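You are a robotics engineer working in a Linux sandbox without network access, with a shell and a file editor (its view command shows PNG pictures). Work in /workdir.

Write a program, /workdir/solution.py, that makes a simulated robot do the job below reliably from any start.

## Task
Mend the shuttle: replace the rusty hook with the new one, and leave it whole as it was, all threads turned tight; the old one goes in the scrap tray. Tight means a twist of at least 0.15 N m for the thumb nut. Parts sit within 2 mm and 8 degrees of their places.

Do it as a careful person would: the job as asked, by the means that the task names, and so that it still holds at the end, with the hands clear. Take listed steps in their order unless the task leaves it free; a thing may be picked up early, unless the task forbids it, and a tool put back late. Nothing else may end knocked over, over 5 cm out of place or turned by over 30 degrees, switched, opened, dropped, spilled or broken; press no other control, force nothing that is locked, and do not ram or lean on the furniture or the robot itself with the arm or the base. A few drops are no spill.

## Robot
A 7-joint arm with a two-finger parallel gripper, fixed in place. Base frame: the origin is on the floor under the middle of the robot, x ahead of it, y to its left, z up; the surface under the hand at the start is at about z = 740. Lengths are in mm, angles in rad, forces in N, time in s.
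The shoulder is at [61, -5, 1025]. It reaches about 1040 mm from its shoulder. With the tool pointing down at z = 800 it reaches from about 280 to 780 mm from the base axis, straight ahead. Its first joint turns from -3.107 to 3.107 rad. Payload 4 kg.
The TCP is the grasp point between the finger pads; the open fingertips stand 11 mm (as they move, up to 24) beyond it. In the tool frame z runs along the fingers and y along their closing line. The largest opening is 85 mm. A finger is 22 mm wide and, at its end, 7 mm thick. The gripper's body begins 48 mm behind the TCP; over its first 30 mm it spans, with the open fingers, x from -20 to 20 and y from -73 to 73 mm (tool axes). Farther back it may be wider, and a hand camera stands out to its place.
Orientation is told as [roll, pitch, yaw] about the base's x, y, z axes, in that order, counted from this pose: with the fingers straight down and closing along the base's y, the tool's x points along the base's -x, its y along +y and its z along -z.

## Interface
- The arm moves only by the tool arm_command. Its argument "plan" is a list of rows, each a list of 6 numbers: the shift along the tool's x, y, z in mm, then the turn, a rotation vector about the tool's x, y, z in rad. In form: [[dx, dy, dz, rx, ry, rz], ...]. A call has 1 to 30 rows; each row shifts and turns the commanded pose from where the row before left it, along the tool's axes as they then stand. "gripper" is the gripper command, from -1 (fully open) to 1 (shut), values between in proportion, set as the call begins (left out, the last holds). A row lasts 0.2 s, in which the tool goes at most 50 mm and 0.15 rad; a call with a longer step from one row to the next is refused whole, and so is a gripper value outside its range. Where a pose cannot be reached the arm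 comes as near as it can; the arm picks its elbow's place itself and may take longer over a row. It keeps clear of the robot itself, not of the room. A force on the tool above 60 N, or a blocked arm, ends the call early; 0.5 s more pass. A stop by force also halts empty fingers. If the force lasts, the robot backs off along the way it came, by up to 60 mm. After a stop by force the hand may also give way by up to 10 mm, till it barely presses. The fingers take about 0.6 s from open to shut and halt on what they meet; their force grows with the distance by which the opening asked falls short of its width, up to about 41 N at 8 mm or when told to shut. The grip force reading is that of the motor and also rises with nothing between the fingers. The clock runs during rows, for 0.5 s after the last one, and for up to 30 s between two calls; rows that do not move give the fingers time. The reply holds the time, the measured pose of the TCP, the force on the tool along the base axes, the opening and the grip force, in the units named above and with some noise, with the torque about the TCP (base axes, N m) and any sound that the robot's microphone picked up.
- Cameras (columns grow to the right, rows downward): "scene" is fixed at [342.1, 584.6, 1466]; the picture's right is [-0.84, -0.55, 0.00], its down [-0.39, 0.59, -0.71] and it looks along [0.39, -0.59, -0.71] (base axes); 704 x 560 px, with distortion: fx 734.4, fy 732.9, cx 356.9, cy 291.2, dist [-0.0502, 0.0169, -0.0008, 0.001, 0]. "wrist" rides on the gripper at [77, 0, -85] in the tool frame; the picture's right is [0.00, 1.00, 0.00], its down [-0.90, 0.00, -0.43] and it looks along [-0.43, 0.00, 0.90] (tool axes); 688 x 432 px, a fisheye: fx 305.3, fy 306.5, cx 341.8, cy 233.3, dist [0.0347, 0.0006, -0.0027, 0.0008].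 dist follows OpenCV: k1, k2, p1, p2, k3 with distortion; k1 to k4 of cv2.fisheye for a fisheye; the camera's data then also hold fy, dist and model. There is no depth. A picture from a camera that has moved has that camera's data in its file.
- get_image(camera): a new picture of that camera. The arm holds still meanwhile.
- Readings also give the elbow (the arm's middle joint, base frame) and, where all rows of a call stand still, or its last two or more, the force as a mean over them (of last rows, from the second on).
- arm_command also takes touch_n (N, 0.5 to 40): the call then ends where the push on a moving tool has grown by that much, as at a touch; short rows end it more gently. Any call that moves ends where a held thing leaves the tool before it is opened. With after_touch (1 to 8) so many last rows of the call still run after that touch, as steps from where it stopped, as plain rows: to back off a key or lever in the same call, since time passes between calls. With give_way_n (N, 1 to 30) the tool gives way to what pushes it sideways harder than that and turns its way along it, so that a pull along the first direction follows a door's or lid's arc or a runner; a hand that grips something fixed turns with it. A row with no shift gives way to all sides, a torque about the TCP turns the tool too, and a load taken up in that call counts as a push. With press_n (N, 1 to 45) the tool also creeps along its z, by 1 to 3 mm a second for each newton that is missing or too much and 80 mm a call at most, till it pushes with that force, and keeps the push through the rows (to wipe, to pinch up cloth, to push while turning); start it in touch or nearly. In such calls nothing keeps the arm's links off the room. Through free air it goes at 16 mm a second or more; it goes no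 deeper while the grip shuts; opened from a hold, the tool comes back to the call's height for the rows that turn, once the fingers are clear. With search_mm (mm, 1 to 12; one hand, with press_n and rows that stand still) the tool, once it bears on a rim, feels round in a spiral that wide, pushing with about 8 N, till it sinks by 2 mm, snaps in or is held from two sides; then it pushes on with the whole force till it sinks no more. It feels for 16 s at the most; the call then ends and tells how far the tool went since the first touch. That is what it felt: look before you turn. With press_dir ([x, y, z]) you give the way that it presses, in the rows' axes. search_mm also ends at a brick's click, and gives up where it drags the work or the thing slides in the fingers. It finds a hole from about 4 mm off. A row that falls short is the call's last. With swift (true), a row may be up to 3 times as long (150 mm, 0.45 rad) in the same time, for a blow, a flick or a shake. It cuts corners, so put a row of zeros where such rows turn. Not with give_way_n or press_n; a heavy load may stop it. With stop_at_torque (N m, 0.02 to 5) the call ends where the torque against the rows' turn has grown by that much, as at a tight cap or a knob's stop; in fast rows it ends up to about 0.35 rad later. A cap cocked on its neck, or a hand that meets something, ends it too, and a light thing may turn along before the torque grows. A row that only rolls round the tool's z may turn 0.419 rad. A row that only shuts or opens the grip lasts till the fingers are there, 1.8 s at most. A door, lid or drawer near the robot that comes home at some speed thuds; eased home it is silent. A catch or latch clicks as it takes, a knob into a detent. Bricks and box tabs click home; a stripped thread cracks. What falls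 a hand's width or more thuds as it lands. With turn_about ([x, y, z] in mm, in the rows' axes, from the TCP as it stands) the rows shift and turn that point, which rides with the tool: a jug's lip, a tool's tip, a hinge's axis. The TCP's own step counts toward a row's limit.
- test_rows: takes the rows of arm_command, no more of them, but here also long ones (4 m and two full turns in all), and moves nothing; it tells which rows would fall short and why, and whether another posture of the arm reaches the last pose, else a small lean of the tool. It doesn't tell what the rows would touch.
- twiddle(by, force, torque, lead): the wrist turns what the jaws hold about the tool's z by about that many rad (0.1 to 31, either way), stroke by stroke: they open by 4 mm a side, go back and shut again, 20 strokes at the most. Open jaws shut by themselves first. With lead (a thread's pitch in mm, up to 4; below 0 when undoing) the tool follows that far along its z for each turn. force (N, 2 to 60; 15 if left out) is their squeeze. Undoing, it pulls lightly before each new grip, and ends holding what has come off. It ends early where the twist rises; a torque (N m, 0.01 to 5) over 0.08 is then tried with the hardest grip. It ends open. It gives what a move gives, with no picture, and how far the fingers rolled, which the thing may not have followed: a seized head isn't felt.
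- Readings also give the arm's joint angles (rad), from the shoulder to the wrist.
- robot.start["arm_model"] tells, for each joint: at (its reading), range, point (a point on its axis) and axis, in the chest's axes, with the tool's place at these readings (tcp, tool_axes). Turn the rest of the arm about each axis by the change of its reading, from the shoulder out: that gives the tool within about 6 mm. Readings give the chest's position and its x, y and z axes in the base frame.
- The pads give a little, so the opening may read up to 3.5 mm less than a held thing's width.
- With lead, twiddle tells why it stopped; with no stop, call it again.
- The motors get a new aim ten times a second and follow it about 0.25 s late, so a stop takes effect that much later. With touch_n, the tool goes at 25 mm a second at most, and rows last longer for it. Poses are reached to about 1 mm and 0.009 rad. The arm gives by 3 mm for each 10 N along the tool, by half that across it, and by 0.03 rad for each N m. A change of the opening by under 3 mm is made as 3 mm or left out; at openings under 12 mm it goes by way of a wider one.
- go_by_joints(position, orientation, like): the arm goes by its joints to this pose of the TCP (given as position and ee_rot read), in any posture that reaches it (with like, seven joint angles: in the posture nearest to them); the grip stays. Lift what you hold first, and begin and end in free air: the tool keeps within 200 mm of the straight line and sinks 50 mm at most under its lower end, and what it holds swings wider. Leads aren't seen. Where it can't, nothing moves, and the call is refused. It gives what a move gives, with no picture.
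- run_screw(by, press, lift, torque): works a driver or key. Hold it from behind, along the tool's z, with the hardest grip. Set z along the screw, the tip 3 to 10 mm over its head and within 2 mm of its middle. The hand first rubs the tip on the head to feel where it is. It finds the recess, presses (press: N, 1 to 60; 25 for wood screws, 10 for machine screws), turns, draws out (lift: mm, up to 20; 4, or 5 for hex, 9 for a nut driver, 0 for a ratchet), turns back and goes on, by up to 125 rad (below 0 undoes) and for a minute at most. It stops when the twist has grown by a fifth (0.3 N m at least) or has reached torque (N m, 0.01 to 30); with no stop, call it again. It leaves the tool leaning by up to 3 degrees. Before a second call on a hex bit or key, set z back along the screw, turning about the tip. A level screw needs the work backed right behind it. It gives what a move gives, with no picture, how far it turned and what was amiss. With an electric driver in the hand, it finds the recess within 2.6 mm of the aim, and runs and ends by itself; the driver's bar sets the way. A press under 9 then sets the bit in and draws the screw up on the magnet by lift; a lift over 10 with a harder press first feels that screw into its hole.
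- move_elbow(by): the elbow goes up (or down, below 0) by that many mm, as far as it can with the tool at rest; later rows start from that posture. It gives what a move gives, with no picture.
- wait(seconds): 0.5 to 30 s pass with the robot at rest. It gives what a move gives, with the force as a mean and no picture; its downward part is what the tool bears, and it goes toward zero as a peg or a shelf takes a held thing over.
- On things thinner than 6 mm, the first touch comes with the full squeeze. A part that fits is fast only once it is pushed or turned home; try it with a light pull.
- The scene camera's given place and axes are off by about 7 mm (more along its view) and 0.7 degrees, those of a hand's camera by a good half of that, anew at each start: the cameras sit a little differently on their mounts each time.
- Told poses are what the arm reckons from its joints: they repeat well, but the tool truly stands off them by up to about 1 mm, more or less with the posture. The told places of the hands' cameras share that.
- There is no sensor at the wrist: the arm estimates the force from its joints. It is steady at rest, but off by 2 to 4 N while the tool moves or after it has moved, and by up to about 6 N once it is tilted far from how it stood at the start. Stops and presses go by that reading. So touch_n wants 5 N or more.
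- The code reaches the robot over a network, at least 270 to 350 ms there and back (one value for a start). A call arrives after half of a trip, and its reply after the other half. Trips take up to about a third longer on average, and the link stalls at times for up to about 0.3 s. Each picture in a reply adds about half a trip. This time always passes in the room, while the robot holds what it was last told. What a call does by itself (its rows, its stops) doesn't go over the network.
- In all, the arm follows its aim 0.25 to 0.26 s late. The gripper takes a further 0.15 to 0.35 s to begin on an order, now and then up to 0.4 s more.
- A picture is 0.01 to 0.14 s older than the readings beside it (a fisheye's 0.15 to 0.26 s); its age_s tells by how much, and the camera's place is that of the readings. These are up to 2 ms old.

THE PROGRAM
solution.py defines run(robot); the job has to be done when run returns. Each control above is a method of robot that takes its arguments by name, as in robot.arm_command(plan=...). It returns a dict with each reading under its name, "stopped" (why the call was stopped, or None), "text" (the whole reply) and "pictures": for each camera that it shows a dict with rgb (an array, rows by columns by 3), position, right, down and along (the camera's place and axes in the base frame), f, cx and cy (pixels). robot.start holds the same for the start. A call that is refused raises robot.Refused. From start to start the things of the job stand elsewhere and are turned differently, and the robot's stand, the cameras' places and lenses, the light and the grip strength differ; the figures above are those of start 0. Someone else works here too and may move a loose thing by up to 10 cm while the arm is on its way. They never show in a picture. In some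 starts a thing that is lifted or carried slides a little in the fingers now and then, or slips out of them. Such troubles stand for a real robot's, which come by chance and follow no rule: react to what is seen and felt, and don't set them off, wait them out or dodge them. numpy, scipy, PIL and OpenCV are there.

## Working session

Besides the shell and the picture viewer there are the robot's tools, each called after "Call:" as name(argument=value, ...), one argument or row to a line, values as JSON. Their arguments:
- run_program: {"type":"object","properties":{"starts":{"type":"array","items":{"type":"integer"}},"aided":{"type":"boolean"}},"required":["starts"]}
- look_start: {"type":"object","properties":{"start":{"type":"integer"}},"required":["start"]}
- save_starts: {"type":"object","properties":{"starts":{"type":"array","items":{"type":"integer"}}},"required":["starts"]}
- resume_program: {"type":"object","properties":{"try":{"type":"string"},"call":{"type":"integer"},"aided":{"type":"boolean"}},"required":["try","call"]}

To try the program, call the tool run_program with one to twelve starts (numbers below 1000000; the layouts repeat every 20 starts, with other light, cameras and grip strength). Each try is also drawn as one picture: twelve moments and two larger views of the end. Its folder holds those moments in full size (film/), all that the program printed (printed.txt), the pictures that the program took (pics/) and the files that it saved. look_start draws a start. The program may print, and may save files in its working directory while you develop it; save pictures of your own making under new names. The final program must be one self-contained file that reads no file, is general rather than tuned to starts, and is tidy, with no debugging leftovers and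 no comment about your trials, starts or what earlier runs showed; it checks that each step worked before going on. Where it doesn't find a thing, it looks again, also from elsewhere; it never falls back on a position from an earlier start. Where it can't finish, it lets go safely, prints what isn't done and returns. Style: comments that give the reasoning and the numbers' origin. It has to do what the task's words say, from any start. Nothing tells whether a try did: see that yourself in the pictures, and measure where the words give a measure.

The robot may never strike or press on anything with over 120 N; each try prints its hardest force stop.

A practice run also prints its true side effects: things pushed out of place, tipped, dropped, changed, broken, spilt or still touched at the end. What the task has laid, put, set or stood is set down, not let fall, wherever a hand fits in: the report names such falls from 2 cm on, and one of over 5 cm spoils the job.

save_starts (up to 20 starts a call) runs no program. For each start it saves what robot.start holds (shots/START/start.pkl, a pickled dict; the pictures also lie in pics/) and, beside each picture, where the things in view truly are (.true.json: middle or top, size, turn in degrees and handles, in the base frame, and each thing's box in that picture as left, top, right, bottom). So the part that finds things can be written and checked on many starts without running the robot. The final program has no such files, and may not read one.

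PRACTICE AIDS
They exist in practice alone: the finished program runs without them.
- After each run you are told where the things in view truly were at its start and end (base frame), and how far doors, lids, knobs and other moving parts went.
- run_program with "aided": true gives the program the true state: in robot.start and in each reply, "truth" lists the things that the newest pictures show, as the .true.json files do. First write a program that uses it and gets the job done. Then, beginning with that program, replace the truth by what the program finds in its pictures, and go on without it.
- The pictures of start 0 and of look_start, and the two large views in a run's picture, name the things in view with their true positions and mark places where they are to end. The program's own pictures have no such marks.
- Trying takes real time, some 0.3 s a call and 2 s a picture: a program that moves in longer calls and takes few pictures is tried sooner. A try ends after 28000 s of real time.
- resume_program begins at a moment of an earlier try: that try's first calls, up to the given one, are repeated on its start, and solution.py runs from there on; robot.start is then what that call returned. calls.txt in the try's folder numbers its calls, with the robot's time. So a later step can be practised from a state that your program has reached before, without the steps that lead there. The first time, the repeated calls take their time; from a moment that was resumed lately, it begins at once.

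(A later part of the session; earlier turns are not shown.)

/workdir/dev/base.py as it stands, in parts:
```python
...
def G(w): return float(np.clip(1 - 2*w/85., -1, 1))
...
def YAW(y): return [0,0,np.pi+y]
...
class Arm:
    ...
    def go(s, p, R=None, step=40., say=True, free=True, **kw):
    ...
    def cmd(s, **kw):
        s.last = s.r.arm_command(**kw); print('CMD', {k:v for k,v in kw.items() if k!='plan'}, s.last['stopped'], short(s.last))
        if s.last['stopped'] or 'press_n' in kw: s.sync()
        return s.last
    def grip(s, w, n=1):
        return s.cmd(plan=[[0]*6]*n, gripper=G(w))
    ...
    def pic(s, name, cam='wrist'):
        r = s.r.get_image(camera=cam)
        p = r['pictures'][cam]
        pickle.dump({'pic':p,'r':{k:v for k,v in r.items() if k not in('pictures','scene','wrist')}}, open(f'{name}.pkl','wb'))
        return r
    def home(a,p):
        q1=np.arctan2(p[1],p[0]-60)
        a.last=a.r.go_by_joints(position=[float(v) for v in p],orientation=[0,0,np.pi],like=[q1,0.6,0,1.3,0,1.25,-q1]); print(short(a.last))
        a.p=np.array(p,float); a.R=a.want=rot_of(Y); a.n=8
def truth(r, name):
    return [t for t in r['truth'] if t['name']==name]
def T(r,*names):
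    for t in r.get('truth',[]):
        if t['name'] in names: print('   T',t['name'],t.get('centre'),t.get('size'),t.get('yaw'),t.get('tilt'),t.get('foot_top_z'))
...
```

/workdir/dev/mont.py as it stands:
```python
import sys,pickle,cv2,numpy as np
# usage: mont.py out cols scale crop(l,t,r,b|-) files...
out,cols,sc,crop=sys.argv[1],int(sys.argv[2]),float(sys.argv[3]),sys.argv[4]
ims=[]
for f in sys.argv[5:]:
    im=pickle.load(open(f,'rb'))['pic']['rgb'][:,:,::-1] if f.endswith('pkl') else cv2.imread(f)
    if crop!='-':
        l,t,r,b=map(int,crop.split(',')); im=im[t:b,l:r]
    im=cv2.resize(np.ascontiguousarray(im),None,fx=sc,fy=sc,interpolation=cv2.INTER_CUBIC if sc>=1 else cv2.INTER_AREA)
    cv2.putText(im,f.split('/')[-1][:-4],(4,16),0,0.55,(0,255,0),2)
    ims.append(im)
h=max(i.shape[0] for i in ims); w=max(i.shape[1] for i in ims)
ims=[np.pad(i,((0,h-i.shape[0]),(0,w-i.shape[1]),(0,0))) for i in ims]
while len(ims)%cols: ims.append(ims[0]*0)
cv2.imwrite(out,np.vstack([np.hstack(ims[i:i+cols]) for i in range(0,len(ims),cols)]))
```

View /workdir/pics/a.png

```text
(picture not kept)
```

View /workdir/pics/b.png

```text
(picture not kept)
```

```bash
cd /workdir; tail -1 runs/008_start1/calls.txt; cat >> dev/base.py <<'EOF'
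def trial(a,x,y,seat,clear,offs,name):
    for dx,dy in offs:
        a.go([x+dx,y+dy,seat+clear+3],say=False); a.go([x+dx,y+dy,seat+clear+2.5],say=False)
        r=a.go([x+dx,y+dy,seat-3],step=1.5,touch_n=6,say=False)
        print('TRY',name,dx,dy,np.array(r['position'])-[x,y,seat],r['contact_force'],r['stopped'] and r['stopped'][:30],r['t'])
        if r['position'][2]>seat+1.5:
            r=a.cmd(plan=[[0]*6]*2,press_n=8,search_mm=4)
            print('   SEARCH',np.array(r['position'])-[x,y,seat])
        a.go(a.p+[0,0,clear+3],step=4,say=False)
    T(a.pic(name),name)
EOF
cat dev/base.py > solution.py; cat >> solution.py <<'EOF'
def run(robot):
    a = Arm(robot); x,y=608,-45
    a.go([x-8,y-150,812],Y); a.go([x-8,y-150,793],step=10); a.grip(0); a.go([x-8,y-150,835],step=10); T(a.pic('h0'),'new hook')
    a.go([x,y,835]); a.pic('h1')
    trial(a,x,y,811,6,[(0,0),(1,0),(0,1),(-1,0),(0,-2),(2,0)],'new hook')
    a.go([x,y,820]); a.go([x,y,808],step=1.5,touch_n=6); a.grip(16); a.go([x,y,850]); T(a.pic('h2'),'new hook','shuttle race')
    a.go([566,-209,835],gripper=G(30)); a.go([566,-209,780],step=10); a.grip(12); a.go([566,-209,835]); a.go([x,y,835]); T(a.pic('b0'),'shuttle bobbin')
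    trial(a,x,y,812,11,[(0,0),(1,0),(0,1),(-1,0),(0,-2),(2,0)],'shuttle bobbin')
    a.go([x,y,826]); a.go([x,y,809],step=1.5,touch_n=6); a.grip(32); a.go([x,y,850]); T(a.pic('b2'),'new hook','shuttle bobbin','shuttle race')
EOF
```

```text
116 569.7 s get_image
```

Call:
resume_program(
  try="runs/008_start1",
  call=116,
  aided=true,
)

```text
start 1: the program ran to its end; ended at 744 s after 81 calls; force stops 0; side effects: none; picture: runs/009_start1/film.png
truly, at the start (base frame, mm): new hook middle [604.0, -195.0, 770.0], turned -90.0 degrees; race cover middle [608.0, -45.0, 792.0], turned -90.0 degrees; bobbin holder middle [615.0, -45.0, 793.0], turned -90.0 degrees; thumb nut middle [608.0, 5.0, 797.0], turned -90.0 degrees; thumb nut middle [608.0, -95.0, 797.0], turned -90.0 degrees; rusty hook middle [612.0, -45.0, 788.0], turned -90.0 degrees; scrap top [610.0, 180.0, 757.0], turned -90.0 degrees; shuttle race middle [608.0, -45.0, 776.0], turned -90.0 degrees; shuttle repair board middle [670.0, -45.0, 750.0], turned -90.0 degrees; scrap tray middle [610.0, 180.0, 764.0], turned -90.0 degrees
truly, at the end (base frame, mm): new hook middle [611.0, -45.0, 788.0], turned -91.0 degrees; shuttle bobbin middle [704.0, -46.0, 759.0], turned -104.0 degrees; race cover middle [709.0, -45.0, 760.0], turned -90.0 degrees; bobbin holder middle [570.0, 75.0, 761.0], turned -90.0 degrees; thumb nut middle [623.0, 75.0, 760.0], turned 86.0 degrees; thumb nut middle [662.0, 75.0, 760.0], turned -91.0 degrees; rusty hook middle [613.0, 180.0, 766.0], turned -91.0 degrees; scrap top [610.0, 180.0, 757.0], turned -90.0 degrees; shuttle race middle [608.0, -45.0, 776.0], turned -90.0 degrees; shuttle repair board middle [670.0, -45.0, 750.0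], turned -90.0 degrees; scrap tray middle [610.0, 180.0, 764.0], turned -90.0 degrees; shuttle leaflet middle [936.0, -64.0, 873.0], turned -89.0 degrees
1 0 [-0.5  0.2 -1.3] [0.1, -0.2, 1.9] stopped in row 12: the force o 710.5
TRY shuttle bobbin 0 -2 [-0.6 -2.2  9.9] [-0.7, -0.3, 2.0] stopped in row 6: the force on 716.2
CMD {'press_n': 8, 'search_mm': 4} stopped in row 2: it sank and bears again, or is held from two sides; the commanded pose is now the measured one t: 721.6 | p: [606.2, -44.2, 810.3] | r: [0.005, -0.002, 3.142] | F: [-0.4, -0.6, 2.9] | M: [0.12, 0.0, 0.08] | w: 20.4 | gf: 26.9 | the tool went since the first touch: [-1.7, 3.0, -11.4] | stopped in row 2: it sank and bears again, or is held from two sides; the commanded pose is now the measured one
   SEARCH [-1.8  0.8 -1.7]
TRY shuttle bobbin 2 0 [ 2.6 -0.3  9.7] [-1.4, -0.3, 1.4] stopped in row 7: the force on 727.5
CMD {'press_n': 8, 'search_mm': 4} stopped in row 2: it sank and bears again, or is held from two sides; the commanded pose is now the measured one t: 735.9 | p: [605.8, -44.8, 810.2] | r: [0.005, 0.009, 3.139] | F: [-0.7, -1.0, 1.8] | M: [0.06, -0.25, 0.02] | w: 20.4 | gf: 26.0 | the tool went since the first touch: [-5.1, 0.6, -11.6] | stopped in row 2: it sank and bears again, or is held from two sides; the commanded pose is now the measured one
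   SEARCH [-2.2  0.2 -1.8]
   T shuttle bobbin [606.0, -44.0, 804.0] [20.0, 20.0, 12.0] -84.0 1 [799.0, 810.0]
GO [608 -45 826] {} None t: 739.1 | p: [608.6, -45.4, 825.5] | r: [-0.003, 0.003, 3.138] | F: [-1.8, 0.2, 0.5] | M: [-0.16, -0.31, -0.03] | w: 20.4 | gf: 26.8
GO [608 -45 809] {'touch_n': 6} stopped in row 6: the force on the tool changed by as much as was asked; the commanded pose now lies on the row's line, as far along as the tool got t: 741.2 | p: [608.7, -45.3, 821.5] | r: [-0.002, 0.0, -3.14] | F: [-0.9, -0.1, 2.4] | M: [0.0, -0.23, 0.0] | w: 20.4 | gf: 26.4 | stopped in row 6: the force on the tool changed by as much as was asked; the commanded pose now lies on the row's line, as far along as the tool got
CMD {'gripper': 0.24705882352941178} None t: 742.6 | p: [608.7, -45.2, 821.5] | r: [-0.002, 0.0, -3.14] | F: [-0.9, -0.1, 2.3] | M: [0.0, -0.23, 0.0] | w: 32.3 | gf: 0.0
GO [608 -45 850] {} None t: 743.6 | p: [607.5, -44.9, 850.6] | r: [0.0, 0.002, -3.14] | F: [-0.5, 0.2, 0.1] | M: [-0.02, 0.0, 0.02] | w: 32.3 | gf: 0.1
   T new hook [611.0, -45.0, 788.0] [43.0, 35.0, 17.0] -91.0 0 [779.0, 796.0]
   T shuttle bobbin [704.0, -46.0, 759.0] [20.0, 20.0, 12.0] -104.0 180 [753.0, 765.0]
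   T shuttle race [608.0, -45.0, 776.0] [150.0, 100.0, 46.0] -90.0 0 [753.0, 799.0]
```

```bash
cd /workdir; R=$(ls -d runs/* | tail -1); echo $R; grep -v "^GO.*{} None" $R/printed.txt | sed 's/stopped in row[^|]*got//g' | cut -c1-430; tail -1 $R/calls.txt;  python3 dev/mont.py pics/a.png 3 2 190,80,490,380 $R/h?.pkl $R/b?.pkl
```

```text
runs/009_start1
CMD {'gripper': 1.0} None t: 573.6 | p: [599.4, -195.3, 792.8] | r: [-0.005, 0.005, -3.14] | F: [0.7, -0.8, 1.4] | M: [0.02, 0.04, -0.03] | w: 5.2 | gf: 27.7
   T new hook [604.0, -195.0, 812.0] [43.0, 35.0, 17.0] -90.0 0 [803.0, 821.0]
TRY new hook 0 0 [-0.1 -0.1 -0.1] [-3.0, -0.1, 5.5] None 582.5
TRY new hook 1 0 [1.1 0.5 5. ] [-1.4, -1.8, 1.0] stopped in row 6: the force on 588.1
CMD {'press_n': 8, 'search_mm': 4} None t: 605.6 | p: [605.9, -45.0, 810.2] | r: [0.009, 0.009, -3.124] | F: [1.0, -5.8, 7.9] | M: [-0.17, -0.13, 0.08] | w: 5.2 | gf: 27.6 | the tool went since the first touch: [-2.7, -0.1, -5.0]
   SEARCH [-2.1  0.  -0.8]
TRY new hook 0 1 [-1.1  4.1  4.8] [-1.1, -0.1, 0.5] stopped in row 6: the force on 611.1
CMD {'press_n': 8, 'search_mm': 4} stopped in row 2: it sank and bears again, or is held from two sides; the commanded pose is now the measured one t: 617.4 | p: [606.3, -45.2, 809.8] | r: [-0.003, -0.007, 3.138] | F: [-0.7, -0.8, 2.3] | M: [0.09, -0.22, 0.11] | w: 5.2 | gf: 28.5 | the tool went since the first touch: [-0.9, -4.4, -5.7] | stopped in row 2: it sank and bears again, or is held from two sides; the commanded pose 
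   SEARCH [-1.7 -0.2 -1.2]
TRY new hook -1 0 [-0.5  0.1 -1.2] [-2.5, 0.6, 5.2] None 623.3
TRY new hook 0 -2 [ 0.  -1.4  4.4] [-1.3, 0.8, 0.6] stopped in row 6: the force on 628.9
CMD {'press_n': 8, 'search_mm': 4} None t: 646.3 | p: [607.4, -44.7, 809.4] | r: [-0.002, 0.004, -3.099] | F: [-0.2, 0.0, 7.1] | M: [-0.14, -0.13, 0.07] | w: 5.2 | gf: 27.5 | the tool went since the first touch: [-0.6, 0.6, -4.7]
   SEARCH [-0.6  0.3 -1.6]
TRY new hook 2 0 [0.5 0.2 3.4] [-1.3, -1.3, 0.6] stopped in row 6: the force on 652.0
CMD {'press_n': 8, 'search_mm': 4} stopped in row 2: it sank and bears again, or is held from two sides; the commanded pose is now the measured one t: 654.9 | p: [607.0, -44.6, 809.4] | r: [0.002, -0.002, -3.14] | F: [-2.0, -1.5, 2.7] | M: [0.28, -0.31, 0.0] | w: 5.2 | gf: 27.8 | the tool went since the first touch: [-1.4, 0.2, -5.1] | stopped in row 2: it sank and bears again, or is held from two sides; the commanded pose is 
   SEARCH [-1.   0.4 -1.6]
   T new hook [612.0, -44.0, 796.0] [43.0, 35.0, 17.0] -87.0 0 [788.0, 805.0]
GO [608 -45 808] {'touch_n': 6} None t: 660.5 | p: [607.8, -45.2, 809.4] | r: [0.0, 0.0, -3.14] | F: [-0.2, -0.6, 4.4] | M: [0.15, -0.06, -0.03] | w: 5.2 | gf: 27.4
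CMD {'gripper': 0.6235294117647059} None t: 662.0 | p: [608.1, -45.7, 809.4] | r: [0.002, 0.0, -3.142] | F: [-0.5, -1.4, 3.7] | M: [0.11, -0.15, 0.0] | w: 15.5 | gf: 0.1
   T new hook [612.0, -44.0, 788.0] [43.0, 35.0, 17.0] -87.0 0 [779.0, 796.0]
   T shuttle race [608.0, -45.0, 776.0] [150.0, 100.0, 46.0] -90.0 0 [753.0, 799.0]
GO [ 566 -209  835] {'gripper': 0.2941176470588235} None t: 665.5 | p: [566.2, -208.1, 834.6] | r: [-0.002, 0.0, -3.14] | F: [-0.3, 0.3, 2.0] | M: [-0.07, 0.04, 0.02] | w: 30.0 | gf: 0.1
CMD {'gripper': 0.7176470588235294} None t: 669.0 | p: [565.7, -209.0, 779.0] | r: [0.0, -0.002, -3.14] | F: [-1.0, -0.4, 2.6] | M: [0.16, -0.18, 0.01] | w: 20.4 | gf: 26.6
   T shuttle bobbin [609.0, -45.0, 814.0] [20.0, 20.0, 12.0] -86.0 0 [808.0, 820.0]
TRY shuttle bobbin 0 0 [-0.1  0.   8.8] [-1.4, 0.3, 1.1] stopped in row 7: the force on 676.8
CMD {'press_n': 8, 'search_mm': 4} stopped in row 2: it sank and bears again, or is held from two sides; the commanded pose is now the measured one t: 685.0 | p: [605.2, -45.5, 810.9] | r: [-0.002, 0.03, 3.142] | F: [0.6, 0.6, 1.3] | M: [-0.09, 0.0, 0.06] | w: 20.4 | gf: 26.3 | the tool went since the first touch: [-2.7, -0.5, -0.2] | stopped in row 2: it sank and bears again, or is held from two sides; the commanded pose is n
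   SEARCH [-2.8 -0.5 -1.1]
TRY shuttle bobbin 1 0 [ 1.4 -0.1 10.1] [-1.6, -0.2, 1.8] stopped in row 7: the force on 690.9
CMD {'press_n': 8, 'search_mm': 4} stopped in row 2: it sank and bears again, or is held from two sides; the commanded pose is now the measured one t: 696.1 | p: [606.6, -44.4, 810.5] | r: [0.004, 0.004, 3.141] | F: [-0.6, -0.5, 2.7] | M: [-0.13, -0.05, 0.18] | w: 20.4 | gf: 25.9 | the tool went since the first touch: [-3.0, 0.9, -11.4] | stopped in row 2: it sank and bears again, or is held from two sides; the commanded pose 
   SEARCH [-1.4  0.6 -1.5]
TRY shuttle bobbin 0 1 [-0.2  0.8 -1.4] [-1.9, -1.5, 2.8] stopped in row 12: the force o 703.2
TRY shuttle bobbin -1 0 [-0.5  0.2 -1.3] [0.1, -0.2, 1.9] stopped in row 12: the force o 710.5
TRY shuttle bobbin 0 -2 [-0.6 -2.2  9.9] [-0.7, -0.3, 2.0] stopped in row 6: the force on 716.2
CMD {'press_n': 8, 'search_mm': 4} stopped in row 2: it sank and bears again, or is held from two sides; the commanded pose is now the measured one t: 721.6 | p: [606.2, -44.2, 810.3] | r: [0.005, -0.002, 3.142] | F: [-0.4, -0.6, 2.9] | M: [0.12, 0.0, 0.08] | w: 20.4 | gf: 26.9 | the tool went since the first touch: [-1.7, 3.0, -11.4] | stopped in row 2: it sank and bears again, or is held from two sides; the commanded pose is
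   SEARCH [-1.8  0.8 -1.7]
TRY shuttle bobbin 2 0 [ 2.6 -0.3  9.7] [-1.4, -0.3, 1.4] stopped in row 7: the force on 727.5
CMD {'press_n': 8, 'search_mm': 4} stopped in row 2: it sank and bears again, or is held from two sides; the commanded pose is now the measured one t: 735.9 | p: [605.8, -44.8, 810.2] | r: [0.005, 0.009, 3.139] | F: [-0.7, -1.0, 1.8] | M: [0.06, -0.25, 0.02] | w: 20.4 | gf: 26.0 | the tool went since the first touch: [-5.1, 0.6, -11.6] | stopped in row 2: it sank and bears again, or is held from two sides; the commanded pose i
   SEARCH [-2.2  0.2 -1.8]
   T shuttle bobbin [606.0, -44.0, 804.0] [20.0, 20.0, 12.0] -84.0 1 [799.0, 810.0]
GO [608 -45 809] {'touch_n': 6}  t: 741.2 | p: [608.7, -45.3, 821.5] | r: [-0.002, 0.0, -3.14] | F: [-0.9, -0.1, 2.4] | M: [0.0, -0.23, 0.0] | w: 20.4 | gf: 26.4 | 
CMD {'gripper': 0.24705882352941178} None t: 742.6 | p: [608.7, -45.2, 821.5] | r: [-0.002, 0.0, -3.14] | F: [-0.9, -0.1, 2.3] | M: [0.0, -0.23, 0.0] | w: 32.3 | gf: 0.0
   T new hook [611.0, -45.0, 788.0] [43.0, 35.0, 17.0] -91.0 0 [779.0, 796.0]
   T shuttle bobbin [704.0, -46.0, 759.0] [20.0, 20.0, 12.0] -104.0 180 [753.0, 765.0]
   T shuttle race [608.0, -45.0, 776.0] [150.0, 100.0, 46.0] -90.0 0 [753.0, 799.0]
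197 744.0 s get_image
```

```bash
cd /workdir; sed -i 's/s.R = rot_of(s.last\[.ee_rot.\]); s.n=1/s.R = rot_of(s.last["ee_rot"]); s.n=0/' dev/base.py; grep -n "s.n=0" dev/base.py; cat dev/base.py > solution.py; cat >> solution.py <<'EOF'
def view(a,x,y,z,yaw,off,name,**kw):
    a.go([x-off*np.cos(yaw),y-off*np.sin(yaw),z],YAW(yaw),say=False,**kw); return a.pic(name)
def where(r,name):
    t=truth(r,name)
    return (t[0]['centre'],t[0]['yaw'],t[0]['tilt']) if t else None
def carry(a,name,tag,path):
    for i,p in enumerate(path):
        r=a.go(p,say=False)
        print('  carry',tag,r['t'],r['position'],r['opening'],r['stopped'],[l for l in r['text'].split('\n') if 'sound' in l or 'hear' in l])
        if i in (0,len(path)-1):
            r=a.pic(f'{tag}{i}'); w=where(r,name); print('   in hand',w and (np.array(w[0])-r['position'],w[1:]))
def put(a,x,y,z,w):
    a.go([x,y,z+5],say=False); r=a.go([x,y,z-4],step=2,touch_n=6,say=False); print('  put',r['position'][2]-z,r['opening']); a.grip(w); a.go([x,y,z+50],say=False)
def run(robot):
    a = Arm(robot)
    c = np.array(truth(robot.start,'race cover')[0]['centre']); x,y=c[:2]
    a.home([x-60,y,950]); a.pic('v0')
    view(a,x,y,845,0,35,'v1'); view(a,x,y,845,1.5,35,'v2'); view(a,x,y,900,1.5,20,'v3'); view(a,x,y,900,-1.5,20,'v4'); view(a,x,y,845,-1.5,35,'v5')
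    a.go([x-30,y-100,845],Y,gripper=G(10),say=False); a.go([x-30,y-100,784],say=False); a.go([x-30,y-100,772],step=1.5,touch_n=6)
    a.go([x-30,y-100,850],say=False)
    a.go([x,y,850],gripper=G(36),say=False); a.go([x,y,816.5],step=15,say=False); a.grip(15); a.pic('hg')
    carry(a,'bobbin holder','h',[[x,y,838],[x-20,y+120,838],[x-20,y+120,800]]); put(a,x-20,y+120,784.3,36)
    view(a,x-20,y+120,825,0,35,'hp')
    view(a,x,y,845,0,35,'v6',gripper=G(30))
    a.go([x,y,845],say=False); a.go([x,y,816],step=15,say=False); a.grip(11); a.pic('bg')
    carry(a,'shuttle bobbin','b',[[x,y,840],[x-55,y-110,840],[x-55,y-110,800]]); put(a,x-55,y-110,784,30)
    r=view(a,x-30,y-130,825,0,35,'bp',gripper=G(16))
    (hx,hy,hz),yw,_=where(r,'new hook'); yw=np.radians(yw+90); hx-=4*np.cos(yw); hy-=4*np.sin(yw)
    print('hook',hx,hy,hz,yw)
    a.go([hx,hy,825],YAW(yw),say=False); a.go([hx,hy,hz+23],step=15,say=False); a.grip(0); a.pic('kg')
    carry(a,'new hook','k',[[hx,hy,825],[hx-30,hy-80,825],[hx-30,hy-80,800]]); put(a,hx-30,hy-80,785,16)
    view(a,hx,hy-40,825,0,35,'kp')
    view(a,x,y-130,950,0,60,'o1',gripper=-1); view(a,x,y+130,950,0,60,'o2')
EOF
```

```text
15:        s.p = np.array(s.last['position'], float); s.R = rot_of(s.last["ee_rot"]); s.n=0
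```

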